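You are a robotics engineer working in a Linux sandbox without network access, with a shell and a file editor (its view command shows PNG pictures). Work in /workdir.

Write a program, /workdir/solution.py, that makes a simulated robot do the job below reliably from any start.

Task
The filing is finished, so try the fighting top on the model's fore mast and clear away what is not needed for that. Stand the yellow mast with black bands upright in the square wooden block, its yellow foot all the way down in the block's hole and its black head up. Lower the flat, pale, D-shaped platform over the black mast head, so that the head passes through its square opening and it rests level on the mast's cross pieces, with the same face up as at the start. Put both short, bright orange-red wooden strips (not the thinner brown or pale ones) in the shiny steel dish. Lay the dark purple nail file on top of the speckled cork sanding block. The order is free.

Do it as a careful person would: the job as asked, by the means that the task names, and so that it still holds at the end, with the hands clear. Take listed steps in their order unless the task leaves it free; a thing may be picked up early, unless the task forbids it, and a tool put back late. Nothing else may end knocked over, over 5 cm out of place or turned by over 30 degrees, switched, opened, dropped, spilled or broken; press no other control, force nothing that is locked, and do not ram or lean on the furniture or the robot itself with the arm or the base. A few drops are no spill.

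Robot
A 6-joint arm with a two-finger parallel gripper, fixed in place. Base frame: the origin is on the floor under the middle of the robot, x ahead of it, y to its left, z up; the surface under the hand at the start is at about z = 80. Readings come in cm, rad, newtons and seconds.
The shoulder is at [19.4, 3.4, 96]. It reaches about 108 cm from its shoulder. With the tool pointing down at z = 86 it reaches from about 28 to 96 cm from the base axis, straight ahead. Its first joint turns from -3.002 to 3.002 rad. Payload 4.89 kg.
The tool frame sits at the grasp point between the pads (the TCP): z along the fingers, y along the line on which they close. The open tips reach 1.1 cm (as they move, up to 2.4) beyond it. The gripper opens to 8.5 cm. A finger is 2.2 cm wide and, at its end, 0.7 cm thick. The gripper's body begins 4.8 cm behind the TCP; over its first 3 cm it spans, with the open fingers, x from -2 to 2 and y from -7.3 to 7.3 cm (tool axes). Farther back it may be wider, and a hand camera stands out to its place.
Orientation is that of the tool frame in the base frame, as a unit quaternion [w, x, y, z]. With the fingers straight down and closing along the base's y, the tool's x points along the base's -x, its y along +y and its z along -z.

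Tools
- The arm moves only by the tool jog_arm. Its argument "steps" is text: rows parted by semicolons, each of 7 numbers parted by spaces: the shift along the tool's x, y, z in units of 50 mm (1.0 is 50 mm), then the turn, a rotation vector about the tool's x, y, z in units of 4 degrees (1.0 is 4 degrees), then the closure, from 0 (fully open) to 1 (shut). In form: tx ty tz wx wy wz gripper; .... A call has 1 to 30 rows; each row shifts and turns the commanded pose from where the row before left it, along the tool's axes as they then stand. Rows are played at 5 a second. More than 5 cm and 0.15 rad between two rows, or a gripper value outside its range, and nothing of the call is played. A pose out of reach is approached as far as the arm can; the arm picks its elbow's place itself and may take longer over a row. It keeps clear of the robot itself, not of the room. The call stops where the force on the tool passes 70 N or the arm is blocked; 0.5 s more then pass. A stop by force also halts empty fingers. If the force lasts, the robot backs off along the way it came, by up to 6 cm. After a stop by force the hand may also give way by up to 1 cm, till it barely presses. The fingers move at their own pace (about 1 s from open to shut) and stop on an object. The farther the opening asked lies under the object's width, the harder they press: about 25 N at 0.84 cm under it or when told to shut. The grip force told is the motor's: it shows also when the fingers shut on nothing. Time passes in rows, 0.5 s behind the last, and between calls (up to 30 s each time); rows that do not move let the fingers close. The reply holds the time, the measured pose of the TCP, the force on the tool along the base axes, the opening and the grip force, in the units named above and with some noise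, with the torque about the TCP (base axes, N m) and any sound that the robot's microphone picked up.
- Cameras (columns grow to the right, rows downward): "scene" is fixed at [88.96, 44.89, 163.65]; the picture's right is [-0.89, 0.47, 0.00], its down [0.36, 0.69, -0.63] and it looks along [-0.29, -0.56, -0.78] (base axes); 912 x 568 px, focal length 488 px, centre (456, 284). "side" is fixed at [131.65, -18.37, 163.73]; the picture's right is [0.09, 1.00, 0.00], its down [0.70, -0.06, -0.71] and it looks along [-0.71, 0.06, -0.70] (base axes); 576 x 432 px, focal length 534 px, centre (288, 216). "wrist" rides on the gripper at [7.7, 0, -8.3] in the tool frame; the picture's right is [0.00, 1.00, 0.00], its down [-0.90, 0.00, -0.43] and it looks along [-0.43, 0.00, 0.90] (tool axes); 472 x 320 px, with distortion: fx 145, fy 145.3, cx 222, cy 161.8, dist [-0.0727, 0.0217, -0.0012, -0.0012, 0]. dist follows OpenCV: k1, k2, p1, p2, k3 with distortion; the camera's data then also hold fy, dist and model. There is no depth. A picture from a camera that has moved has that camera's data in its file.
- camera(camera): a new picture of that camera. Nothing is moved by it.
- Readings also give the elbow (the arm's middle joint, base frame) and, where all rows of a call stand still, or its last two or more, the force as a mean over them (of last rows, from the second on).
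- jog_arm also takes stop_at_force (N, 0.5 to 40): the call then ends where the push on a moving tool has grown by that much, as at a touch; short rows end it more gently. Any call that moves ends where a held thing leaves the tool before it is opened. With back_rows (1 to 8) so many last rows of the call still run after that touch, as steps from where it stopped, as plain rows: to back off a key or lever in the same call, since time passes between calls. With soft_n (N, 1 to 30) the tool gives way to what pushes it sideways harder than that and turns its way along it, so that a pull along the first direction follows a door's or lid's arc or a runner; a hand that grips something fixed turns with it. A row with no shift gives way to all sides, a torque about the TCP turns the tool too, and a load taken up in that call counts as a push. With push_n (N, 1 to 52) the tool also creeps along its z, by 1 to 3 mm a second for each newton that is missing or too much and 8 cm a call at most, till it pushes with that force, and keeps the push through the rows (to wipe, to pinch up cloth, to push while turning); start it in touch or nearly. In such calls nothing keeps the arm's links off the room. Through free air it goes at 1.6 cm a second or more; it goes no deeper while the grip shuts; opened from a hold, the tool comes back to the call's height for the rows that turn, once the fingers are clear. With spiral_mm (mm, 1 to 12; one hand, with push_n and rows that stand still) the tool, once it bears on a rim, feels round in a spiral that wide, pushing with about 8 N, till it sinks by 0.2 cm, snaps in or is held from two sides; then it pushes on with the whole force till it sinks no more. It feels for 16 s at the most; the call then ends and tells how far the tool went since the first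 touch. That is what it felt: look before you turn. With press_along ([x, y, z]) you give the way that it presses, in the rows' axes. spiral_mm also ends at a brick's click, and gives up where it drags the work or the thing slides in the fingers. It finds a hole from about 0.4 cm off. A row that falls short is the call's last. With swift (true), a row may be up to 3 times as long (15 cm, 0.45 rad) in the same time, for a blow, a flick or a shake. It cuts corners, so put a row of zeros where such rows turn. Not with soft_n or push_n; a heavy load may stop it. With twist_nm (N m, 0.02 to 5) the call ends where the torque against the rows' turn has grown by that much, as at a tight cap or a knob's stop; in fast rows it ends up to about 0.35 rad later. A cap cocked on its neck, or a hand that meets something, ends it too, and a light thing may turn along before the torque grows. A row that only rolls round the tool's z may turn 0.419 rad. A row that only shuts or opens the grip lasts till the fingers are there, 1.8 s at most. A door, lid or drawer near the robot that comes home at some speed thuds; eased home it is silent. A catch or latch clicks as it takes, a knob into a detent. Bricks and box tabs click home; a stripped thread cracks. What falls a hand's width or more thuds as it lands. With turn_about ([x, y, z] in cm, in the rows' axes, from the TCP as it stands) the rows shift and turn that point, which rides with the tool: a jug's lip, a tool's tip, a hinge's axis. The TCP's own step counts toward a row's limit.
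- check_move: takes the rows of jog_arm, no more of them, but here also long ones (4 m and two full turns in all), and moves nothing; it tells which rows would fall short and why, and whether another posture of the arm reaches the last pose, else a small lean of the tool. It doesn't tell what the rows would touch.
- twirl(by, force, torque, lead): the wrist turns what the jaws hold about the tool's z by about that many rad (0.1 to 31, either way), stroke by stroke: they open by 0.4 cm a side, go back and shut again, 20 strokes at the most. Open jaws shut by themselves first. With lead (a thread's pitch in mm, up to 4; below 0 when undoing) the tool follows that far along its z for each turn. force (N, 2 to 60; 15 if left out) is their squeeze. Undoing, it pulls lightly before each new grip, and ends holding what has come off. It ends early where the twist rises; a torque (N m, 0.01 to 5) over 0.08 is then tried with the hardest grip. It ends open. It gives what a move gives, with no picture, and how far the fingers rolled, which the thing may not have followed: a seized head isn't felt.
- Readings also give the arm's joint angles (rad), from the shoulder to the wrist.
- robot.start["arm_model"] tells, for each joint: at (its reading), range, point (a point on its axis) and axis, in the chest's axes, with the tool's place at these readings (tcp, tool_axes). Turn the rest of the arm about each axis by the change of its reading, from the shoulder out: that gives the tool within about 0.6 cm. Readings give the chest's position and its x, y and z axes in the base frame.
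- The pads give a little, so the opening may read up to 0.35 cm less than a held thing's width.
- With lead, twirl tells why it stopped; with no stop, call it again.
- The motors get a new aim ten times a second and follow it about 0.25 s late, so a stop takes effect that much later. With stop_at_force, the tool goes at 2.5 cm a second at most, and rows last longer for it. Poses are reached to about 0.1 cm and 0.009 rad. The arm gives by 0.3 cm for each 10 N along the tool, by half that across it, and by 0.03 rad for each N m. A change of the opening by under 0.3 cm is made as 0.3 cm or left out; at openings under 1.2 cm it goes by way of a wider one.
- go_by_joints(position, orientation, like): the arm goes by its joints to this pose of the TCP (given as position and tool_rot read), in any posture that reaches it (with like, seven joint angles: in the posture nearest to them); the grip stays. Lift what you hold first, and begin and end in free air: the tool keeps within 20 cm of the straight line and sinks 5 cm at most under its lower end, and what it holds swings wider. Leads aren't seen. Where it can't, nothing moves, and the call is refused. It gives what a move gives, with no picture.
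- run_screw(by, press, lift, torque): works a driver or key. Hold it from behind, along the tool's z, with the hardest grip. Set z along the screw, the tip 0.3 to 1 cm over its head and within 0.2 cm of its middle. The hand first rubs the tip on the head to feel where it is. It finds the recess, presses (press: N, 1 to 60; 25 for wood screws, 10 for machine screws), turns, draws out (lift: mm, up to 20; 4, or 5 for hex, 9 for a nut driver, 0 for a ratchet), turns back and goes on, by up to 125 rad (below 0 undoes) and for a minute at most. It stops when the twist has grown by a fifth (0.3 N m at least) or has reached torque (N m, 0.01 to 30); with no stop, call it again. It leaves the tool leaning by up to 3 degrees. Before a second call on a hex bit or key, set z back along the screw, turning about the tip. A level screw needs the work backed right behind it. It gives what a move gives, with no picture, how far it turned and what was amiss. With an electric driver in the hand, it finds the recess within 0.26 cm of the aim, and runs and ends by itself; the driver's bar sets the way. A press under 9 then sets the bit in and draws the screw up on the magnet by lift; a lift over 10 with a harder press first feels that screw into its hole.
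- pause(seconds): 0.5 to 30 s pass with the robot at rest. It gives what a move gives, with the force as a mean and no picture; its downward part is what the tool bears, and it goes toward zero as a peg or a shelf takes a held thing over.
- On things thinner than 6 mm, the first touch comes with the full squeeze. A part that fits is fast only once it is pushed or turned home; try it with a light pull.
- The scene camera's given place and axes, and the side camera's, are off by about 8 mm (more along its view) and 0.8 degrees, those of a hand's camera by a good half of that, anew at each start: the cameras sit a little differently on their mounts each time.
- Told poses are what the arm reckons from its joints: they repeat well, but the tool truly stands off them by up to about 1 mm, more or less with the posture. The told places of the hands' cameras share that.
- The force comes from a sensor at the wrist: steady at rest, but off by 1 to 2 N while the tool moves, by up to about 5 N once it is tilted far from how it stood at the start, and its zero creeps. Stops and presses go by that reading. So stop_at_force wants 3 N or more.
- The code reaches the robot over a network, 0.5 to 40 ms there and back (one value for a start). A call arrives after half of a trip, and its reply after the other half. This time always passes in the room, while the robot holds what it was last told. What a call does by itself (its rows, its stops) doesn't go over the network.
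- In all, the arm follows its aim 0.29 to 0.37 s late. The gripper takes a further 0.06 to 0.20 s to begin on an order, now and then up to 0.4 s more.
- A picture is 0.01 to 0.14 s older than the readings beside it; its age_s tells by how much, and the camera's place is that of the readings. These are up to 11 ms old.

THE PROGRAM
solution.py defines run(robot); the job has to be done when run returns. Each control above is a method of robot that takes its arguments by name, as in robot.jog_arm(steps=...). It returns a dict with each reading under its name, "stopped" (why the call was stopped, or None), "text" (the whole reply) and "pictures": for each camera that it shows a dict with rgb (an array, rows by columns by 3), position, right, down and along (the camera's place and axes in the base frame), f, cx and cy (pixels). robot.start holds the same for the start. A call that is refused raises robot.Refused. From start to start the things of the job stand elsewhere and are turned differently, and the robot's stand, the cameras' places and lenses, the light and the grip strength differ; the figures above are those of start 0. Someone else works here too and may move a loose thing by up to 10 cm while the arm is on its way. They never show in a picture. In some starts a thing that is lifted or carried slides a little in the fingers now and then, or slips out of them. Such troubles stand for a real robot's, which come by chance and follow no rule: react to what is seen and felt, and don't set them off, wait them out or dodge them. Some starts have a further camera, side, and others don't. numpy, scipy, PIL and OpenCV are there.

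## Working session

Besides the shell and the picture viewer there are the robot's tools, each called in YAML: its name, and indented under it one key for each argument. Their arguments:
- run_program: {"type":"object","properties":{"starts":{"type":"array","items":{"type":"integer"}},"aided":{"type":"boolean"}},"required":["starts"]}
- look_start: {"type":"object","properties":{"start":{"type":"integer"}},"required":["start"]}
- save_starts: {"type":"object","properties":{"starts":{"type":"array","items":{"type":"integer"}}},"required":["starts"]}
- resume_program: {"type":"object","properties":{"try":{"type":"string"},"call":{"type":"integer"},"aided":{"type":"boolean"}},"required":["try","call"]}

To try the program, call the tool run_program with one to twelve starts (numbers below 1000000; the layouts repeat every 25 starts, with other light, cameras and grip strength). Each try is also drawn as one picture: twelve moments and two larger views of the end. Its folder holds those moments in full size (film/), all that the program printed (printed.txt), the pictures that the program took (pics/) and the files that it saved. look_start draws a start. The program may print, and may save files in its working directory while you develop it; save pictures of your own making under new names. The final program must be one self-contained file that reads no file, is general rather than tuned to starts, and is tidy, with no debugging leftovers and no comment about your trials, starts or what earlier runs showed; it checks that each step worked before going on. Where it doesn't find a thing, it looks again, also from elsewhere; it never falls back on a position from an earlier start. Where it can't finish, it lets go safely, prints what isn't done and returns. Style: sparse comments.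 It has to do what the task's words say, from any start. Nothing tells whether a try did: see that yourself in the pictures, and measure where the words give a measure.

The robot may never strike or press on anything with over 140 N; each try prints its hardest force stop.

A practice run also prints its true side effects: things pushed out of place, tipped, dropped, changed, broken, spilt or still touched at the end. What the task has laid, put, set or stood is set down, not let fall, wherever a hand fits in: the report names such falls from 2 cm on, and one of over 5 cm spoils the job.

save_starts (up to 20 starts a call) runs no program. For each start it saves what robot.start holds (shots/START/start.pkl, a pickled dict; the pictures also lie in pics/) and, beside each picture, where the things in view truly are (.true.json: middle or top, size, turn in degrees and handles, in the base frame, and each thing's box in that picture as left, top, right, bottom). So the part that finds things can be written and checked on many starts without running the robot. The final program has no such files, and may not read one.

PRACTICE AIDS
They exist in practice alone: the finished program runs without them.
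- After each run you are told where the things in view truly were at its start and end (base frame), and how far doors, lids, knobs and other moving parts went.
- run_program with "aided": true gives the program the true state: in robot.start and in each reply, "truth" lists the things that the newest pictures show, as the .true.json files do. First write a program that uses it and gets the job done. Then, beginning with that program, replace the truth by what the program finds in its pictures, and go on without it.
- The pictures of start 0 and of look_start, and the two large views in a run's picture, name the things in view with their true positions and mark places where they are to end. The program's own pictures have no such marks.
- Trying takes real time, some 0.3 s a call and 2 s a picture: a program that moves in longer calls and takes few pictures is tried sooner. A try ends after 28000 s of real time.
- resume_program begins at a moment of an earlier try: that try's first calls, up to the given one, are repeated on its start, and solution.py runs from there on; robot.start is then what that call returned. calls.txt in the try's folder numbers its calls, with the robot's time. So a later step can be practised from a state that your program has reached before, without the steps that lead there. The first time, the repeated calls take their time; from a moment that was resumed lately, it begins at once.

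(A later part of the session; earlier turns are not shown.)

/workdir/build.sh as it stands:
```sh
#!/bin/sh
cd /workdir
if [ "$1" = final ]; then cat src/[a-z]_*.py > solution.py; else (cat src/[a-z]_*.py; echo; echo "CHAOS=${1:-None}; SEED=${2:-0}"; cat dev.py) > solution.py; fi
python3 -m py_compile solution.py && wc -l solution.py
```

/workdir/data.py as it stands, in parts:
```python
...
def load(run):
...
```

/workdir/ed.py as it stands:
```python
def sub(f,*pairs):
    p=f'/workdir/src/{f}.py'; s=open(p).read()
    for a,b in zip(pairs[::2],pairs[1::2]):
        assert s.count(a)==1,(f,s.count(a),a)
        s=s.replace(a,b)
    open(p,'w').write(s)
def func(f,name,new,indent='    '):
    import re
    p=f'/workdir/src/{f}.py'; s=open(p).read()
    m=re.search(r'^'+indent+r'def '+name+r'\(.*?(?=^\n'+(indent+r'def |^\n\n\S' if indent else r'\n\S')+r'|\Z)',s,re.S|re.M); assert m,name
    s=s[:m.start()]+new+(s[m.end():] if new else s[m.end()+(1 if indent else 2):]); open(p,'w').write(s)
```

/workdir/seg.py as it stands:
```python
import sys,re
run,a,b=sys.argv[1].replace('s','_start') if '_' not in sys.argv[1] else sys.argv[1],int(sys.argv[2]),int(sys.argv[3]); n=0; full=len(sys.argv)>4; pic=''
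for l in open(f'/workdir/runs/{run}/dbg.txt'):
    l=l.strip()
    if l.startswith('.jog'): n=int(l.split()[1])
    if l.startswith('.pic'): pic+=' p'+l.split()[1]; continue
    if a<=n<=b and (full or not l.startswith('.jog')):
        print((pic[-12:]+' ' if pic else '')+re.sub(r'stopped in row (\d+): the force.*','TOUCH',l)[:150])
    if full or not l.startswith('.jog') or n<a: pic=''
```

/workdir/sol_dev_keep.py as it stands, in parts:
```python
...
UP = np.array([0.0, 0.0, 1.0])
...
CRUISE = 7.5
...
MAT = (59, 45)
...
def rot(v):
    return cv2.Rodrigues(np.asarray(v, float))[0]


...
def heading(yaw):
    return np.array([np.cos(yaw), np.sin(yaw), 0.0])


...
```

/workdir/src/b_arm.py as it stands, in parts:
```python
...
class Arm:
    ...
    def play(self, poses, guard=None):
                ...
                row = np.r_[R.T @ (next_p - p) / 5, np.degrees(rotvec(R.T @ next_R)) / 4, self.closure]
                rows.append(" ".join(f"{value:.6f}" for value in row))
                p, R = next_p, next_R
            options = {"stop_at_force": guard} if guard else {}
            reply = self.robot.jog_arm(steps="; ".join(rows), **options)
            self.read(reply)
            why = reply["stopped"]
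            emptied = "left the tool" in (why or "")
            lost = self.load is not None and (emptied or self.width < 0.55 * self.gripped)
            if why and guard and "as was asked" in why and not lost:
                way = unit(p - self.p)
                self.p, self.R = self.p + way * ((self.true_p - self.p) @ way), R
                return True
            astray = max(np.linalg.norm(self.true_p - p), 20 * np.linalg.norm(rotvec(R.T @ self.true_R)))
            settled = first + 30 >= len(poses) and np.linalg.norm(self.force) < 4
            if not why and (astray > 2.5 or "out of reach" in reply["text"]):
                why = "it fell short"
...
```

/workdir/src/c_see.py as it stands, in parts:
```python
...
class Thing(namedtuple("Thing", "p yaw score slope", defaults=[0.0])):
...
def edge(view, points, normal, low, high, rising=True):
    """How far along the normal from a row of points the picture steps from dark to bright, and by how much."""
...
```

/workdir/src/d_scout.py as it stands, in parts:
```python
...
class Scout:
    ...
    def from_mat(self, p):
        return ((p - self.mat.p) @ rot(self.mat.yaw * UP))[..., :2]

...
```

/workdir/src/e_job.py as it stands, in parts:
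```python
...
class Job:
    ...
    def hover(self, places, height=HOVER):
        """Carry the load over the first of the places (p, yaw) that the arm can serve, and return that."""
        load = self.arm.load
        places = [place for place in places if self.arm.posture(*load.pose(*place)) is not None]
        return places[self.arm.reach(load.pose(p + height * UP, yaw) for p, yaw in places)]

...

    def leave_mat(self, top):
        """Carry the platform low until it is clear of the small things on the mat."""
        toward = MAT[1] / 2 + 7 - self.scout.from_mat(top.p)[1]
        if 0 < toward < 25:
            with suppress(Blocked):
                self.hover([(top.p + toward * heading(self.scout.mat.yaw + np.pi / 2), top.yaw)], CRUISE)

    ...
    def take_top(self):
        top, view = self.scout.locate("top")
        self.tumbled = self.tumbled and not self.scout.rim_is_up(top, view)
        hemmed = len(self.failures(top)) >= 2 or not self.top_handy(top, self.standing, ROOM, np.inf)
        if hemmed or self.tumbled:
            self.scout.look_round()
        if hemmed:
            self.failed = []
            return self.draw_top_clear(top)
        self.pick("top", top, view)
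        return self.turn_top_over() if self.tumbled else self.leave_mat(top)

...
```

View /workdir/v/a.png

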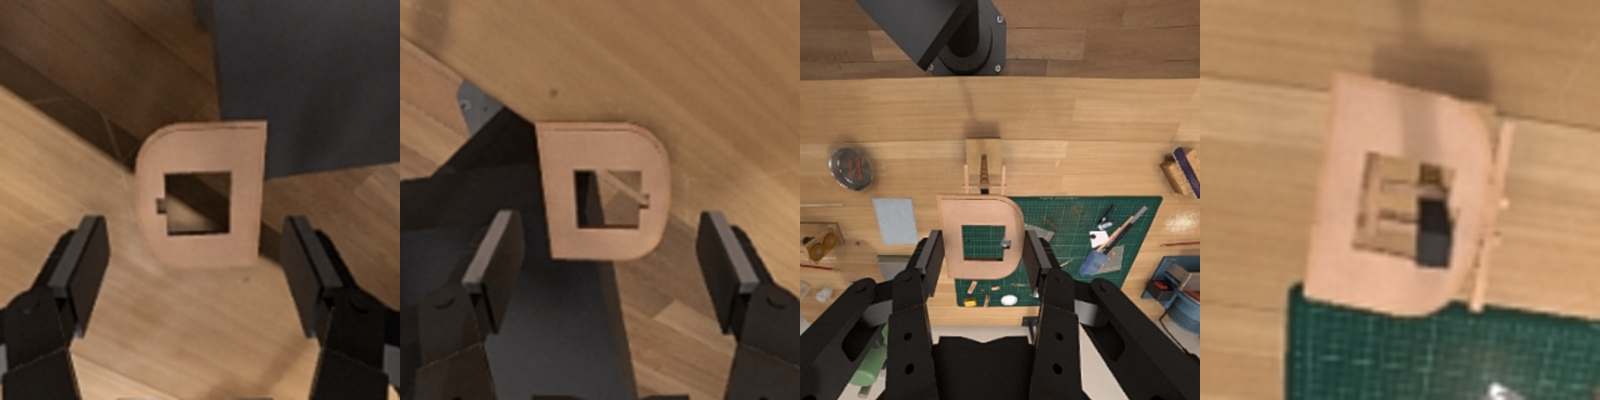

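```bash
cd /workdir && python3 -W ignore - <<'E'
from lib2 import *
fix,wood,mat=pickle.load(open('runs/031_start64/cal.pkl','rb')); mat=Thing(*mat)
for n,p in dict(edge=(16.9,-23.2),block=(38.9,-24.7),dish=(18.5,-49.2),top=(74.8,-43.3),mast=(58.1,-1.3),cork=(77.8,8.5)).items(): print(n,((np.r_[p,80]-mat.p)@rot(mat.yaw*UP))[:2])
from ed import *
sub('b_arm','self.width < 0.55 * self.gripped)','self.width < max(0.55 * self.gripped, self.gripped - 0.9))')
func('e_job','leave_mat','''    def carry_low(self, top):
        """Before lifting the platform high, bring it clear of the small things on the mat and of the bench's edge."""
        toward = self.scout.from_mat(top.p)[1] - MAT[1] / 2
        shift = np.clip(toward, 7, 12) - toward
        if 0 < abs(shift) < 25:
            with suppress(Blocked):
                self.hover([(top.p + shift * heading(self.scout.mat.yaw + np.pi / 2), top.yaw)], CRUISE)
''')
sub('e_job','self.leave_mat(top)','self.carry_low(top)')
E
python3 seg.py 031s62 125 175 | cut -c1-140 | head -40;  python3 seg.py 031s62 140 147 f | cut -c1-140
```

```text
edge [-35.28  49.75]
block [-20.5   33.38]
dish [-52.19  29.93]
top [-7.6  -4.93]
mast [ 9.57 36.88]
cork [30.55 30.24]
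 p30 ~held mast err [-0.48  0.08  0.19] tilt 2 yaw -134.0
= come_to_block  [ 42.34 -28.37  84.2 ] 225.1 s0.97 ERR [0.09 0.01] 0.1
 p31 ~held mast err [-0.45  0.02  0.13] tilt 3 yaw -134.0
= foot_on_block  [ 43.57 -30.16  84.2 ]
 p32 ~held mast err [-0.09 -0.04  0.01] tilt 0 yaw -134.0
= foot_on_block  [ 43.91 -26.8   84.2 ]
= sight_foot  [ 42.31 -28.36  84.2 ] 225.1 s0.97 ERR [ 0.11 -0.02] 0.1
> feel_for_hole  #134 t257
= feel_for_hole  True
> seat_mast  #143 t270
!! seat_mast Trouble the mast sticks in the mouth of the hole
> stand_mast  #145 t273
 p33 ~held mast err [-0.35  0.02 -0.27] tilt 0 yaw -126.0
= come_to_block  [ 42.34 -28.35  84.2 ] 225.1 s0.97 ERR [ 0.08 -0.  ] 0.1
 p34 ~held mast err [-0.4   0.02 -0.3 ] tilt 0 yaw -126.0
= foot_on_block  [ 43.9  -29.97  84.2 ]
 p35 ~held mast err [-0.13  0.01  0.09] tilt 0 yaw -126.0
= foot_on_block  [ 44.01 -26.69  84.2 ]
= sight_foot  [ 42.32 -28.4   84.2 ] 225.1 s0.97 ERR [0.13 0.01] 0.1
> feel_for_hole  #154 t288
.jog 140 9 3.0 t 265.4 [41.53, -29.32, 92.07] F [-1.7, -1.4, -1.4] w 1.07 TOUCH
.jog 141 2  t 266.5 [41.53, -29.32, 92.39] F [-1.7, -1.5, -2.5] w 1.07
.jog 142 2  t 267.6 [41.44, -29.2, 92.4] F [-1.3, -1.0, -1.8] w 1.07
.jog 143 9 3.0 t 270.0 [41.44, -29.19, 91.65] F [-1.5, -1.3, -1.2] w 1.07
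= feel_for_hole  True
> seat_mast  #143 t270
.jog 144 8 7 t 271.1 [41.44, -29.2, 91.65] F [-1.7, -1.6, -1.6] w 1.07 TOUCH
!! seat_mast Trouble the mast sticks in the mouth of the hole
.jog 145 5  t 272.7 [41.43, -29.26, 95.64] F [-1.8, -1.2, -2.3] w 1.07
> stand_mast  #145 t273
.jog 146 2  t 273.8 [43.02, -27.68, 96.1] F [-1.7, -1.2, -2.3] w 1.07
 p33 ~held mast err [-0.35  0.02 -0.27] tilt 0 yaw -126.0
= come_to_block  [ 42.34 -28.35  84.2 ] 225.1 s0.97 ERR [ 0.08 -0.  ] 0.1
```

```bash
cd /workdir && ./build.sh && cat > ends.sh <<'E'
#!/bin/sh
for f in /workdir/runs/$1*/dbg.txt; do echo $(basename $(dirname $f)) $(grep "MOVED top" $f | tail -1 | cut -d'[' -f2) "|" $(grep "rim_tint" $f | awk '{printf "%.0f ", $3*1000}') "| slips" $(grep -c "Dropped" $f); done
E
chmod +x ends.sh
```

```text
1764 solution.py
```

run_program:
  starts: [64,75,76,77,78,79,80,81]
  aided: true

```text
start 64: the program ran to its end; ended at 330 s after 184 calls; force stops 0; side effects: none; picture: runs/032_start64/film.png
truly, at the start (base frame, cm): fore mast middle [58.1, -1.3, 81.8], turned 45.0 degrees; mast block socket top [38.9, -24.7, 80.8], turned -135.0 degrees; fighting top middle [74.8, -43.3, 80.5], turned -70.0 degrees; mast crosstrees top [51.4, -8.0, 82.6], turned 45.0 degrees; notched trestletree middle [58.8, -48.2, 80.5], turned -42.0 degrees; parts dish top [18.5, -49.2, 81.0], turned 16.0 degrees; notched trestletree middle [70.9, -24.0, 80.5], turned 125.0 degrees; nail file middle [76.4, -20.0, 80.5], turned -57.0 degrees; sanding block middle [77.8, 8.5, 81.5], turned 1.0 degrees; drill feed lever middle [41.9, -72.6, 102.1], turned to -0.0 degrees (shut 0.0, open 60.0); drill switch middle [44.8, -66.5, 97.7], turned to -12.0 degrees (shut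 -12.0, open 12.0); steel parts dish middle [18.5, -49.2, 81.5], turned 16.0 degrees; drill quill middle [46.0, -70.0, 95.1], slid to -0.0 (shut 0.0, open 3.0); cotton rag middle [34.8, -55.7, 80.1], its own corners [[33.3, -46.5, 80.1], [33.2, -46.7, 80.3], [43.6, -57.5, 80.2], [43.7, -57.3, 80.1]], 52% lying open; serving bobbin middle [19.8, -76.4, 84.0], slid to 0.0 (shut 0.0, open 13.0); drill chuck middle [46.0, -70.0, 89.9], turned to 0.0 degrees (shut 0.0, open 360.0)
truly, at the end (base frame, cm): fore mast middle [38.8, -24.8, 95.5], turned -135.0 degrees; mast block socket top [38.9, -24.8, 80.8], turned -135.0 degrees; fighting top middle [38.6, -24.8, 105.2], turned -135.0 degrees; mast crosstrees top [38.8, -24.8, 105.0], turned -135.0 degrees; notched trestletree middle [18.7, -49.1, 81.1], turned -86.0 degrees; parts dish top [18.5, -49.2, 81.0], turned 16.0 degrees; notched trestletree middle [17.3, -49.3, 81.1], turned 100.0 degrees; nail file middle [77.7, 8.2, 83.2], turned 0.0 degrees; sanding block middle [77.8, 8.5, 81.5], turned 1.0 degrees; mast holding block middle [38.9, -24.8, 82.1], turned -135.0 degrees; walnut batten middle [65.7, -25.0, 80.4], turned -174.0 degrees; empty zip bag middle [65.5, -32.9, 80.4], its own corners [[69.3, -26.0, 80.4], [57.1, -31.8, 80.4], [61.1, -40.2, 80.4], [73.2, -34.4, 80.4]], 100% lying open; drill switch middle [44.8, -66.5, 97.7], turned to -12.0 degrees (shut -12.0, open 12.0)
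truly, parts that move: drill feed lever turns from 0 (shut) to 60 (open) degrees: -0 at the start, -0 to -0 on the way, -0 at the end; drill switch turns from -12 (shut) to 12 (open) degrees: -12 at the start, -12 to -12 on the way, -12 at the end; drill quill slides from 0 (shut) to 30 (open) mm: -0 at the start, -0 to -0 on the way, -0 at the end; serving bobbin slides from 0 (shut) to 130 (open) mm: 0 at the start, 0 to 0 on the way, 0 at the end; drill chuck turns from 0 (shut) to 360 (open) degrees: 0 at the start, 0 to 0 on the way, 0 at the end; serving lay shaft turns from 0 (shut) to 360 (open) degrees: -0 at the start, -0 to -0 on the way, -0 at the end; serving crank turns from 0 (shut) to 360 (open) degrees: -0 at the start, -0 to -0 on the way, -0 at the end
Done.

start 75: the program ran to its end; ended at 334 s after 188 calls; force stops 0; side effects: none; picture: runs/032_start75/film.png
truly, at the start (base frame, cm): fore mast middle [61.7, -4.8, 81.8], turned 45.0 degrees; mast block socket top [42.4, -28.3, 80.8], turned -135.0 degrees; fighting top middle [77.9, -46.0, 80.5], turned -72.0 degrees; mast crosstrees top [55.0, -11.5, 82.6], turned 45.0 degrees; notched trestletree middle [59.5, -48.6, 80.5], turned 111.0 degrees; parts dish top [24.3, -40.9, 81.0], turned -17.0 degrees; notched trestletree middle [64.3, -47.5, 80.5], turned -95.0 degrees; nail file middle [79.9, -23.5, 80.5], turned -57.0 degrees; sanding block middle [86.6, 16.2, 81.5], turned 33.0 degrees
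truly, at the end (base frame, cm): fore mast middle [42.4, -28.3, 95.5], turned -135.0 degrees; mast block socket top [42.4, -28.3, 80.8], turned -135.0 degrees; fighting top middle [42.2, -28.5, 105.2], turned -133.0 degrees; mast crosstrees top [42.4, -28.3, 105.0], turned -135.0 degrees; notched trestletree middle [23.1, -41.2, 81.1], turned 110.0 degrees; parts dish top [24.3, -40.9, 81.0], turned -17.0 degrees; notched trestletree middle [25.5, -40.7, 81.1], turned -80.0 degrees; nail file middle [86.5, 16.4, 83.2], turned 32.0 degrees; sanding block middle [86.6, 16.2, 81.5], turned 33.0 degrees; mast holding block middle [42.4, -28.3, 82.1], turned -135.0 degrees; steel parts dish middle [24.3, -40.9, 81.5], turned -17.0 degrees; walnut batten middle [69.2, -28.5, 80.4], turned -174.0 degrees; empty zip bag middle [69.1, -36.5, 80.4], its own corners [[72.8, -29.6, 80.4], [60.7, -35.3, 80.4], [64.6, -43.7, 80.4], [76.8, -37.9, 80.4]], 100% lying open; drill switch middle [48.4, -70.0, 97.7], turned to -12.0 degrees (shut -12.0, open 12.0)
truly, parts that move: drill switch turns from -12 (shut) to 12 (open) degrees: -12 at the start, -12 to -12 on the way, -12 at the end; drill quill slides from 0 (shut) to 30 (open) mm: -0 at the start, -0 to -0 on the way, -0 at the end; drill feed lever turns from 0 (shut) to 60 (open) degrees: -0 at the start, -0 to -0 on the way, -0 at the end; drill chuck turns from 0 (shut) to 360 (open) degrees: 0 at the start, 0 to 0 on the way, 0 at the end; serving lay shaft turns from 0 (shut) to 360 (open) degrees: -0 at the start, -0 to -0 on the way, -0 at the end; serving bobbin slides from 0 (shut) to 130 (open) mm: 0 at the start, 0 to 0 on the way, 0 at the end; vice knob turns from 0 (shut) to 2160 (open) degrees: 0 at the start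, 0 to 0 on the way, 0 at the end
Done.

start 76: the program ran to its end; ended at 364 s after 214 calls; force stops 0; side effects: none; picture: runs/032_start76/film.png
truly, at the start (base frame, cm): fore mast middle [61.7, -4.8, 81.8], turned 45.0 degrees; mast block socket top [42.4, -28.3, 80.8], turned -135.0 degrees; fighting top middle [76.2, -27.1, 80.5], turned -131.0 degrees; mast crosstrees top [55.0, -11.5, 82.6], turned 45.0 degrees; notched trestletree middle [77.4, -44.6, 80.5], turned 80.0 degrees; parts dish top [15.0, -41.7, 81.0], turned 88.0 degrees; notched trestletree middle [79.7, -34.1, 80.5], turned 122.0 degrees; nail file middle [80.0, -23.5, 80.5], turned -57.0 degrees; sanding block middle [80.6, 8.4, 81.5], turned -65.0 degrees; pin vice middle [78.6, -16.3, 81.0], turned -67.0 degrees; glue tube cap middle [81.8, -15.2, 81.0], turned 174.0 degrees
truly, at the end (base frame, cm): fore mast middle [42.4, -28.3, 95.5], turned -134.0 degrees; mast block socket top [42.4, -28.3, 80.8], turned -134.0 degrees; fighting top middle [42.3, -28.6, 105.2], turned -135.0 degrees; mast crosstrees top [42.4, -28.4, 105.0], turned -134.0 degrees; notched trestletree middle [13.6, -41.9, 81.1], turned 100.0 degrees; parts dish top [15.0, -41.7, 81.0], turned 88.0 degrees; notched trestletree middle [16.2, -41.7, 81.1], turned 100.0 degrees; nail file middle [80.4, 8.0, 83.2], turned -65.0 degrees; sanding block middle [80.6, 8.4, 81.5], turned -65.0 degrees; mast holding block middle [42.4, -28.3, 82.1], turned -134.0 degrees; empty zip bag middle [68.7, -37.1, 80.4], its own corners [[72.3, -30.0, 80.4], [60.3, -36.2, 80.4], [64.5, -44.4, 80.4], [76.5, -38.3, 80.4]], 100% lying open; walnut batten middle [69.2, -28.5, 80.4], turned -174.0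 degrees; drill switch middle [48.4, -70.0, 97.7], turned to -12.0 degrees (shut -12.0, open 12.0)
truly, parts that move: drill switch turns from -12 (shut) to 12 (open) degrees: -12 at the start, -12 to -12 on the way, -12 at the end; drill quill slides from 0 (shut) to 30 (open) mm: -0 at the start, -0 to -0 on the way, -0 at the end; drill feed lever turns from 0 (shut) to 60 (open) degrees: -0 at the start, -0 to -0 on the way, -0 at the end; drill chuck turns from 0 (shut) to 360 (open) degrees: 0 at the start, 0 to 0 on the way, 0 at the end; serving lay shaft turns from 0 (shut) to 360 (open) degrees: -0 at the start, -0 to -0 on the way, -0 at the end; serving bobbin slides from 0 (shut) to 130 (open) mm: 0 at the start, 0 to 0 on the way, 0 at the end
Done.

start 77: the program ran to its end; ended at 321 s after 174 calls; force stops 0; side effects: none; picture: runs/032_start77/film.png
truly, at the start (base frame, cm): fore mast middle [61.7, -4.8, 81.8], turned 45.0 degrees; mast block socket top [42.4, -28.3, 80.8], turned -135.0 degrees; fighting top middle [76.2, -27.1, 80.5], turned -131.0 degrees; mast crosstrees top [55.0, -11.5, 82.6], turned 45.0 degrees; notched trestletree middle [80.8, -37.9, 80.5], turned -6.0 degrees; parts dish top [25.8, -48.9, 81.0], turned 42.0 degrees; notched trestletree middle [84.4, -41.1, 80.5], turned 28.0 degrees; nail file middle [79.9, -23.5, 80.5], turned -57.0 degrees; sanding block middle [82.7, 6.2, 81.5], turned 162.0 degrees; mast holding block middle [42.4, -28.3, 82.1], turned -135.0 degrees; empty zip bag middle [69.1, -36.5, 80.4], its own corners [[72.8, -29.6, 80.4], [60.7, -35.3, 80.4], [64.6, -43.7, 80.4], [76.8, -37.9, 80.4]], 100% lying open; walnut batten middle [69.2, -28.5, 80.4], turned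 -174.0 degrees; steel parts dish middle [25.8, -48.9, 81.5], turned 42.0 degrees; cotton rag middle [38.3, -59.3, 80.1], its own corners [[36.8, -50.1, 80.1], [36.8, -50.2, 80.3], [47.2, -61.0, 80.2], [47.2, -60.9, 80.1]], 52% lying open; cutting mat middle [80.3, -37.8, 80.1], turned -135.0 degrees; pin vice middle [78.6, -16.3, 81.0], turned -67.0 degrees
truly, at the end (base frame, cm): fore mast middle [42.5, -28.3, 95.5], turned -135.0 degrees; fighting top middle [42.5, -28.2, 105.2], turned -135.0 degrees; mast crosstrees top [42.5, -28.3, 105.0], turned -135.0 degrees; notched trestletree middle [24.8, -49.5, 81.1], turned -70.0 degrees; parts dish top [25.8, -48.9, 81.0], turned 42.0 degrees; notched trestletree middle [27.0, -48.3, 81.1], turned -70.0 degrees; nail file middle [82.6, 6.3, 83.2], turned -19.0 degrees; sanding block middle [82.7, 6.2, 81.5], turned 162.0 degrees; mast holding block middle [42.4, -28.3, 82.1], turned -135.0 degrees; walnut batten middle [69.2, -28.5, 80.4], turned -174.0 degrees; empty zip bag middle [69.1, -36.5, 80.4], its own corners [[72.8, -29.6, 80.4], [60.7, -35.3, 80.4], [64.6, -43.7, 80.4], [76.8, -37.9, 80.4]], 100% lying open; drill switch middle [48.4, -70.0, 97.7], turned to -12.0 degrees (shut -12.0, open 12.0); steel parts dish middle [25.8, -48.9, 81.5], turned 42.0 degrees
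truly, parts that move: drill quill slides from 0 (shut) to 30 (open) mm: -0 at the start, -0 to -0 on the way, -0 at the end; drill feed lever turns from 0 (shut) to 60 (open) degrees: -0 at the start, -0 to -0 on the way, -0 at the end; drill chuck turns from 0 (shut) to 360 (open) degrees: 0 at the start, 0 to 0 on the way, 0 at the end; serving bobbin slides from 0 (shut) to 130 (open) mm: 0 at the start, 0 to 0 on the way, 0 at the end; serving lay shaft turns from 0 (shut) to 360 (open) degrees: -0 at the start, -0 to -0 on the way, -0 at the end; serving crank turns from 0 (shut) to 360 (open) degrees: -0 at the start, -0 to -0 on the way, -0 at the end; drill switch turns from -12 (shut) to 12 (open) degrees: -12 at the start, -12 to -12 on the way, -12 at the end
Done.

start 78: the program ran to its end; ended at 322 s after 177 calls; force stops 0; side effects: none; picture: runs/032_start78/film.png
truly, at the start (base frame, cm): fore mast middle [61.7, -11.9, 81.8], turned 45.0 degrees; mast block socket top [42.4, -35.4, 80.8], turned -135.0 degrees; fighting top middle [76.2, -34.2, 80.5], turned -131.0 degrees; mast crosstrees top [55.0, -18.6, 82.6], turned 45.0 degrees; notched trestletree middle [59.5, -57.4, 80.5], turned -141.0 degrees; parts dish top [18.6, -59.2, 81.0], turned -68.0 degrees; notched trestletree middle [72.0, -52.5, 80.5], turned -128.0 degrees; nail file middle [79.9, -30.6, 80.5], turned -57.0 degrees; sanding block middle [82.5, 11.8, 81.5], turned -160.0 degrees; mast holding block middle [42.4, -35.4, 82.1], turned -135.0 degrees; steel parts dish middle [18.6, -59.2, 81.5], turned -68.0 degrees; cotton rag middle [38.3, -66.3, 80.1], its own corners [[36.8, -57.1, 80.1], [36.8, -57.3, 80.3], [47.2, -68.1, 80.2], [47.2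, -67.9, 80.1]], 52% lying open; walnut batten middle [69.2, -35.6, 80.4], turned -174.0 degrees; empty zip bag middle [69.1, -43.5, 80.4], its own corners [[72.8, -36.7, 80.4], [60.7, -42.4, 80.4], [64.6, -50.8, 80.4], [76.8, -45.0, 80.4]], 100% lying open; drill switch middle [48.4, -77.1, 97.7], turned to -12.0 degrees (shut -12.0, open 12.0)
truly, at the end (base frame, cm): fore mast middle [42.4, -35.4, 95.5], turned -135.0 degrees; mast block socket top [42.4, -35.4, 80.8], turned -135.0 degrees; fighting top middle [42.5, -35.3, 105.2], turned -135.0 degrees; mast crosstrees top [42.4, -35.4, 105.0], turned -135.0 degrees; notched trestletree middle [20.0, -58.9, 81.1], turned 100.0 degrees; parts dish top [18.6, -59.2, 81.0], turned -68.0 degrees; notched trestletree middle [17.6, -59.5, 81.1], turned -80.0 degrees; nail file middle [82.8, 12.0, 83.2], turned 19.0 degrees; sanding block middle [82.5, 11.8, 81.5], turned -160.0 degrees; mast holding block middle [42.4, -35.4, 82.1], turned -135.0 degrees; drill switch middle [48.4, -77.1, 97.7], turned to -12.0 degrees (shut -12.0, open 12.0); walnut batten middle [69.2, -35.6, 80.4], turned -174.0 degrees; empty zip bag middle [69.1, -43.5, 80.4], its own corners [[72.8, -36.7, 80.4], [60.7, -42.4, 80.4], [64.6, -50.8, 80.4], [76.8, -45.0, 80.4]], 100% lying open
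truly, parts that move: drill switch turns from -12 (shut) to 12 (open) degrees: -12 at the start, -12 to -12 on the way, -12 at the end; drill quill slides from 0 (shut) to 30 (open) mm: -0 at the start, -0 to -0 on the way, -0 at the end; drill feed lever turns from 0 (shut) to 60 (open) degrees: -0 at the start, -0 to -0 on the way, -0 at the end; drill chuck turns from 0 (shut) to 360 (open) degrees: 0 at the start, 0 to 0 on the way, 0 at the end; serving lay shaft turns from 0 (shut) to 360 (open) degrees: -0 at the start, -0 to -0 on the way, -0 at the end; serving crank turns from 0 (shut) to 360 (open) degrees: -0 at the start, -0 to -0 on the way, -0 at the end; serving bobbin slides from 0 (shut) to 130 (open) mm: 0 at the start, 0 to 0 on the way, 0 at the end; vice knob turns from 0 (shut) to 2160 (open) degrees: 0 at the start, 0 to 0 on the way, 0 at the end
Done.

start 79: the program ran to its end; ended at 339 s after 190 calls; force stops 0; side effects: none; picture: runs/032_start79/film.png
truly, at the start (base frame, cm): fore mast middle [58.1, -1.3, 81.8], turned 45.0 degrees; mast block socket top [38.9, -24.7, 80.8], turned -135.0 degrees; fighting top middle [72.7, -23.5, 80.5], turned -131.0 degrees; mast crosstrees top [51.4, -7.9, 82.6], turned 45.0 degrees; notched trestletree middle [57.5, -53.2, 80.5], turned 83.0 degrees; parts dish top [23.6, -25.9, 81.0], turned -47.0 degrees; notched trestletree middle [79.8, -36.5, 80.5], turned 101.0 degrees; nail file middle [76.4, -20.0, 80.5], turned -57.0 degrees; sanding block middle [83.0, 10.5, 81.5], turned 47.0 degrees; pin vice middle [75.1, -12.7, 81.0], turned -67.0 degrees; glue tube middle [78.1, -13.6, 80.7], turned 174.0 degrees; marker cap middle [83.6, -9.1, 80.7], turned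 111.0 degrees; steel rule middle [83.5, -9.9, 80.3], turned 106.0 degrees; black bottle cap middle [78.8, -18.6, 80.7], turned -135.0 degrees; walnut batten middle [65.7, -25.0, 80.4], turned -174.0 degrees; paper scrap middle [80.9, -17.4, 80.4], its own corners [[79.9, -14.8, 80.3], [76.9, -18.5, 80.3], [82.9, -20.9, 80.4], [83.7, -17.3, 80.6]], 100% lying open
truly, at the end (base frame, cm): fore mast middle [38.9, -24.7, 95.5], turned -135.0 degrees; mast block socket top [38.9, -24.7, 80.8], turned -135.0 degrees; fighting top middle [38.9, -24.9, 105.2], turned -135.0 degrees; mast crosstrees top [38.9, -24.7, 105.0], turned -135.0 degrees; notched trestletree middle [22.7, -26.5, 81.1], turned 120.0 degrees; parts dish top [23.6, -25.9, 81.0], turned -47.0 degrees; notched trestletree middle [24.8, -25.5, 81.1], turned 120.0 degrees; nail file middle [83.4, 11.0, 83.2], turned 45.0 degrees; sanding block middle [83.0, 10.5, 81.5], turned 47.0 degrees; mast holding block middle [38.9, -24.7, 82.1], turned -135.0 degrees; steel parts dish middle [23.6, -25.9, 81.5], turned -47.0 degrees; walnut batten middle [65.7, -25.0, 80.4], turned -174.0 degrees; empty zip bag middle [65.5, -32.9, 80.4], its own corners [[69.3, -26.0, 80.4], [57.1, -31.8, 80.4], [61.1, -40.1, 80.4], [73.2, -34.4, 80.4]], 100% lying open; drill switch middle [44.8, -66.5, 97.7], turned to -12.0 degrees (shut -12.0, open 12.0)
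truly, parts that move: drill switch turns from -12 (shut) to 12 (open) degrees: -12 at the start, -12 to -12 on the way, -12 at the end; drill quill slides from 0 (shut) to 30 (open) mm: -0 at the start, -0 to -0 on the way, -0 at the end; drill feed lever turns from 0 (shut) to 60 (open) degrees: -0 at the start, -0 to -0 on the way, -0 at the end; drill chuck turns from 0 (shut) to 360 (open) degrees: 0 at the start, 0 to 0 on the way, 0 at the end; sander switch turns from -12 (shut) to 12 (open) degrees: -12 at the start, -12 to -12 on the way, -12 at the end
Done.

start 80: the program ran to its end; ended at 350 s after 194 calls; force stops 0; side effects: none; picture: runs/032_start80/film.png
truly, at the start (base frame, cm): fore mast middle [68.7, -4.8, 81.8], turned 45.0 degrees; mast block socket top [49.5, -28.3, 80.8], turned -135.0 degrees; fighting top middle [83.3, -27.1, 80.5], turned -131.0 degrees; mast crosstrees top [62.1, -11.5, 82.6], turned 45.0 degrees; notched trestletree middle [71.9, -52.2, 80.5], turned -84.0 degrees; parts dish top [27.6, -35.6, 81.0], turned 56.0 degrees; notched trestletree middle [71.1, -26.7, 80.5], turned 82.0 degrees; nail file middle [87.0, -23.5, 80.5], turned -57.0 degrees; sanding block middle [80.7, 20.0, 81.5], turned -139.0 degrees; mast holding block middle [49.5, -28.3, 82.1], turned -135.0 degrees; walnut batten middle [76.3, -28.5, 80.4], turned -174.0 degrees; pin vice middle [85.7, -16.3, 81.0], turned -67.0 degrees; glue tube cap middle [88.9, -15.2, 81.0], turned 174.0 degrees; glue tube middle [88.7, -17.1, 80.7], turned 174.0 degrees; empty zip bag middle [76.1, -36.5, 80.4], its own corners [[79.9, -29.6, 80.4], [67.7, -35.3, 80.4], [71.7, -43.7, 80.4], [83.8, -37.9, 80.4]], 100% lying open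; black bottle cap middle [89.4, -22.2, 80.7], turned -135.0 degrees
truly, at the end (base frame, cm): fore mast middle [49.5, -28.3, 95.5], turned -135.0 degrees; fighting top middle [49.2, -28.1, 105.2], turned 46.0 degrees; mast crosstrees top [49.5, -28.3, 105.0], turned -135.0 degrees; notched trestletree middle [28.7, -35.5, 81.1], turned -80.0 degrees; parts dish top [27.6, -35.6, 81.0], turned 56.0 degrees; notched trestletree middle [26.3, -36.2, 81.1], turned 110.0 degrees; nail file middle [80.9, 20.3, 83.2], turned 39.0 degrees; sanding block middle [80.7, 20.0, 81.5], turned -139.0 degrees; mast holding block middle [49.5, -28.3, 82.1], turned -135.0 degrees; walnut batten middle [76.3, -28.5, 80.4], turned -174.0 degrees; empty zip bag middle [76.1, -36.5, 80.4], its own corners [[79.9, -29.6, 80.4], [67.7, -35.3, 80.4], [71.7, -43.7, 80.4], [83.8, -37.9, 80.4]], 100% lying open; steel parts dish middle [27.6, -35.6, 81.5], turned 56.0 degrees; drill switch middle [55.5, -70.0, 97.7], turned to -12.0 degrees (shut -12.0, open 12.0)
truly, parts that move: drill switch turns from -12 (shut) to 12 (open) degrees: -12 at the start, -12 to -12 on the way, -12 at the end; drill quill slides from 0 (shut) to 30 (open) mm: -0 at the start, -0 to -0 on the way, -0 at the end; drill feed lever turns from 0 (shut) to 60 (open) degrees: -0 at the start, -0 to -0 on the way, -0 at the end; drill chuck turns from 0 (shut) to 360 (open) degrees: 0 at the start, 0 to 0 on the way, 0 at the end; serving bobbin slides from 0 (shut) to 130 (open) mm: 0 at the start, 0 to 0 on the way, 0 at the end
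Done.

start 81: the program ran to its end; ended at 317 s after 173 calls; force stops 0; side effects: none; picture: runs/032_start81/film.png
truly, at the start (base frame, cm): fore mast middle [58.1, -1.3, 81.8], turned 45.0 degrees; mast block socket top [38.9, -24.7, 80.8], turned -135.0 degrees; fighting top middle [72.7, -23.5, 80.5], turned -131.0 degrees; mast crosstrees top [51.4, -7.9, 82.6], turned 45.0 degrees; notched trestletree middle [76.6, -40.1, 80.5], turned 144.0 degrees; parts dish top [20.7, -43.8, 81.0], turned 161.0 degrees; notched trestletree middle [89.7, -32.2, 80.5], turned -61.0 degrees; nail file middle [76.4, -20.0, 80.5], turned -57.0 degrees; sanding block middle [76.2, 15.8, 81.5], turned 71.0 degrees; mast holding block middle [38.9, -24.7, 82.1], turned -135.0 degrees; steel parts dish middle [20.7, -43.8, 81.5], turned 161.0 degrees; walnut batten middle [65.7, -25.0, 80.4], turned -174.0 degrees; empty zip bag middle [65.5, -32.9, 80.4], its own corners [[69.3, -26.0, 80.4], [57.1, -31.8, 80.4], [61.1, -40.1, 80.4], [73.2, -34.4, 80.4]], 100% lying open; cotton rag middle [34.8, -55.7, 80.1], its own corners [[33.3, -46.5, 80.1], [33.2, -46.7, 80.3], [43.6, -57.5, 80.2], [43.7, -57.3, 80.1]], 52% lying open; drill switch middle [44.8, -66.5, 97.7], turned to -12.0 degrees (shut -12.0, open 12.0)
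truly, at the end (base frame, cm): fore mast middle [38.9, -24.8, 95.5], turned -135.0 degrees; fighting top middle [39.0, -24.6, 105.2], turned -135.0 degrees; mast crosstrees top [38.9, -24.8, 105.0], turned -135.0 degrees; notched trestletree middle [21.8, -43.4, 81.1], turned 110.0 degrees; parts dish top [20.7, -43.8, 81.0], turned 161.0 degrees; notched trestletree middle [19.5, -44.2, 81.1], turned -70.0 degrees; nail file middle [76.3, 15.9, 83.2], turned 69.0 degrees; sanding block middle [76.1, 15.8, 81.5], turned 71.0 degrees; mast holding block middle [38.9, -24.7, 82.1], turned -135.0 degrees; walnut batten middle [65.7, -25.0, 80.4], turned -174.0 degrees; empty zip bag middle [65.5, -32.9, 80.4], its own corners [[69.3, -26.0, 80.4], [57.1, -31.8, 80.4], [61.1, -40.1, 80.4], [73.2, -34.4, 80.4]], 100% lying open; drill switch middle [44.8, -66.5, 97.7], turned to -12.0 degrees (shut -12.0, open 12.0)
truly, parts that move: drill switch turns from -12 (shut) to 12 (open) degrees: -12 at the start, -12 to -12 on the way, -12 at the end; drill quill slides from 0 (shut) to 30 (open) mm: -0 at the start, -0 to -0 on the way, -0 at the end; drill feed lever turns from 0 (shut) to 60 (open) degrees: -0 at the start, -0 to -0 on the way, -0 at the end; drill chuck turns from 0 (shut) to 360 (open) degrees: 0 at the start, 0 to 0 on the way, 0 at the end; serving bobbin slides from 0 (shut) to 130 (open) mm: 0 at the start, 0 to 0 on the way, 0 at the end; serving lay shaft turns from 0 (shut) to 360 (open) degrees: -0 at the start, -0 to -0 on the way, -0 at the end
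Done.
```

```bash
cd /workdir && N=12 python3 notable.py 032 | cut -c1-140; ./ends.sh 032; python3 seg.py 032s64 24 90 | cut -c1-130 | grep -v "choose\|> pick\|> grip"
```

```text
032_start64 END t 330.0 calls 184 cpu 20 cal 0.011 probes 1 park 0 Fmax 4 low {}
     #46 [sweep #41] = inspect strip None
     #63 [set_down #61] !! set_down Dropped it slipped out of the fingers
     #67 [set_down #61] ~MOVED strip [ 18.7 -49.1  81.1] -86.0 0
     #92 [set_down #85] ~MOVED file [77.7  8.2 83.2] 0.0 0
     #119 ~held mast err [ 0.63  0.06 -0.65] tilt 5 yaw -134.0
     #138 [grip top] !! confirm Trouble the platform is not where it was
032_start75 END t 334.2 calls 188 cpu 20 cal 0.017 probes 1 park 1 Fmax 5 low {}
     #105 [park #105] > park  #105 t193
032_start76 END t 363.5 calls 214 cpu 21 cal 0.014 probes 12 park 0 Fmax 5 low {'confcork': 0.67}
032_start77 END t 321.4 calls 174 cpu 20 cal 0.008 probes 2 park 0 Fmax 5 low {'confcork': 0.73}
032_start78 END t 321.9 calls 177 cpu 20 cal 0.009 probes 3 park 0 Fmax 6 low {}
032_start79 END t 338.9 calls 190 cpu 22 cal 0.014 probes 2 park 0 Fmax 4 low {}
     #24 [grip strip] !! confirm Trouble the orange strip is not where it was
     #58 [sweep #53] = inspect strip None
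032_start80 END t 350.2 calls 194 cpu 21 cal 0.012 probes 1 park 1 Fmax 4 low {'confcork': 0.63, 'insptop': 0.68}
     #46 [sweep #41] = inspect strip None
     #109 [park #109] > park  #109 t200
032_start81 END t 317.4 calls 173 cpu 21 cal 0.012 probes 1 park 0 Fmax 4 low {}
     #44 [sweep #41] !! inspect Blocked no room for the arm
032_start64 38.6 -24.8 105.2] -135.0 0 | | slips 1
032_start75 42.2 -28.5 105.2] -133.0 0 | | slips 0
032_start76 42.3 -28.6 105.2] -135.0 0 | | slips 0
032_start77 42.5 -28.2 105.2] -135.0 0 | | slips 0
032_start78 42.5 -35.3 105.2] -135.0 0 | | slips 0
032_start79 38.9 -24.9 105.2] -135.0 0 | | slips 0
032_start80 49.2 -28.1 105.2] 46.0 0 | | slips 0
032_start81 39. -24.6 105.2] -135.0 0 | | slips 0
 p10 = confirm strip [ 70.87 -24.04  80.5 ] 124.7 s0.95 ERR [-0.01  0.05] -0.3
 p11 ~held strip err [-0.02  0.    0.05] tilt 1 yaw 100.0
= confirm dish [ 18.38 -49.09  82.9 ] 0.0 s0.89 ERR [-0.12  0.11] -16.0
> set_down  #33 t74
 p12 ~MOVED strip [ 17.3 -49.3  81.1] 100.0 0
= inspect dish ([ 18.5  -49.32  82.9 ] 0.0 s0.92 ERR [-0.   -0.12] -16.0, )
= count_strips  1
= strips_cleared  False
> clear_strip  #41 t87
> sweep  #41 t87
= sweep  ()
= leads strip [ 71. -24.] 0.88 | [ 59. -48.] 0.57 | [102.  -1.] 0.49 | [118. -38.] 0.30 | [ 11. -19.] 0.30
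 p13 p14 p15 = inspect strip None
 p16 = inspect strip ([ 58.82 -48.26  80.5 ] 137.5 s0.77 ERR [-0.05  0.03] -0.5, )
 p17 = confirm strip [ 58.68 -48.23  80.5 ] 137.0 s0.99 ERR [0.07 0.1 ] -1.0
 p18 ~held strip err [0.03 0.02 0.08] tilt 0 yaw -80.0
= confirm dish [ 18.54 -49.14  82.9 ] 0.0 s0.92 ERR [0.04 0.06] -16.0
> set_down  #61 t118
!! set_down Dropped it slipped out of the fingers
 p19 ~MOVED strip [ 18.7 -49.1  81.1] -86.0 0
= inspect dish ([ 18.5  -49.36  82.9 ] 0.0 s0.88 ERR [-0.   -0.16] -16.0, )
= count_strips  2
= strips_cleared  True
= file_laid  False
> lay_file  #69 t128
 p20 = inspect cork ([77.8   8.02 83.  ] 0.3 s0.91 ERR [-0.01 -0.48] -0.7, )
> sweep  #71 t134
= sweep  ()
= leads file [ 76. -20.] 0.94 | [ -7. -36.] 0.30 | [ -1. -29.] 0.30 | [29.  0.] 0.30 | [ 26. -71.] 0.30
 p21 = inspect file ([ 76.42 -20.08  80.5 ] 123.0 s0.91 ERR [-0.07  0.03] 0.0, )
 p22 = confirm file [ 76.45 -20.18  80.5 ] 123.4 s0.95 ERR [-0.17  0.06] 0.4
 p23 ~held file err [ 0.2  -0.05  0.02] tilt 0 yaw 0.0
= confirm cork [77.78  8.32 83.  ] 0.6 s0.88 ERR [-0.02 -0.18] -0.4
> set_down  #85 t160
```

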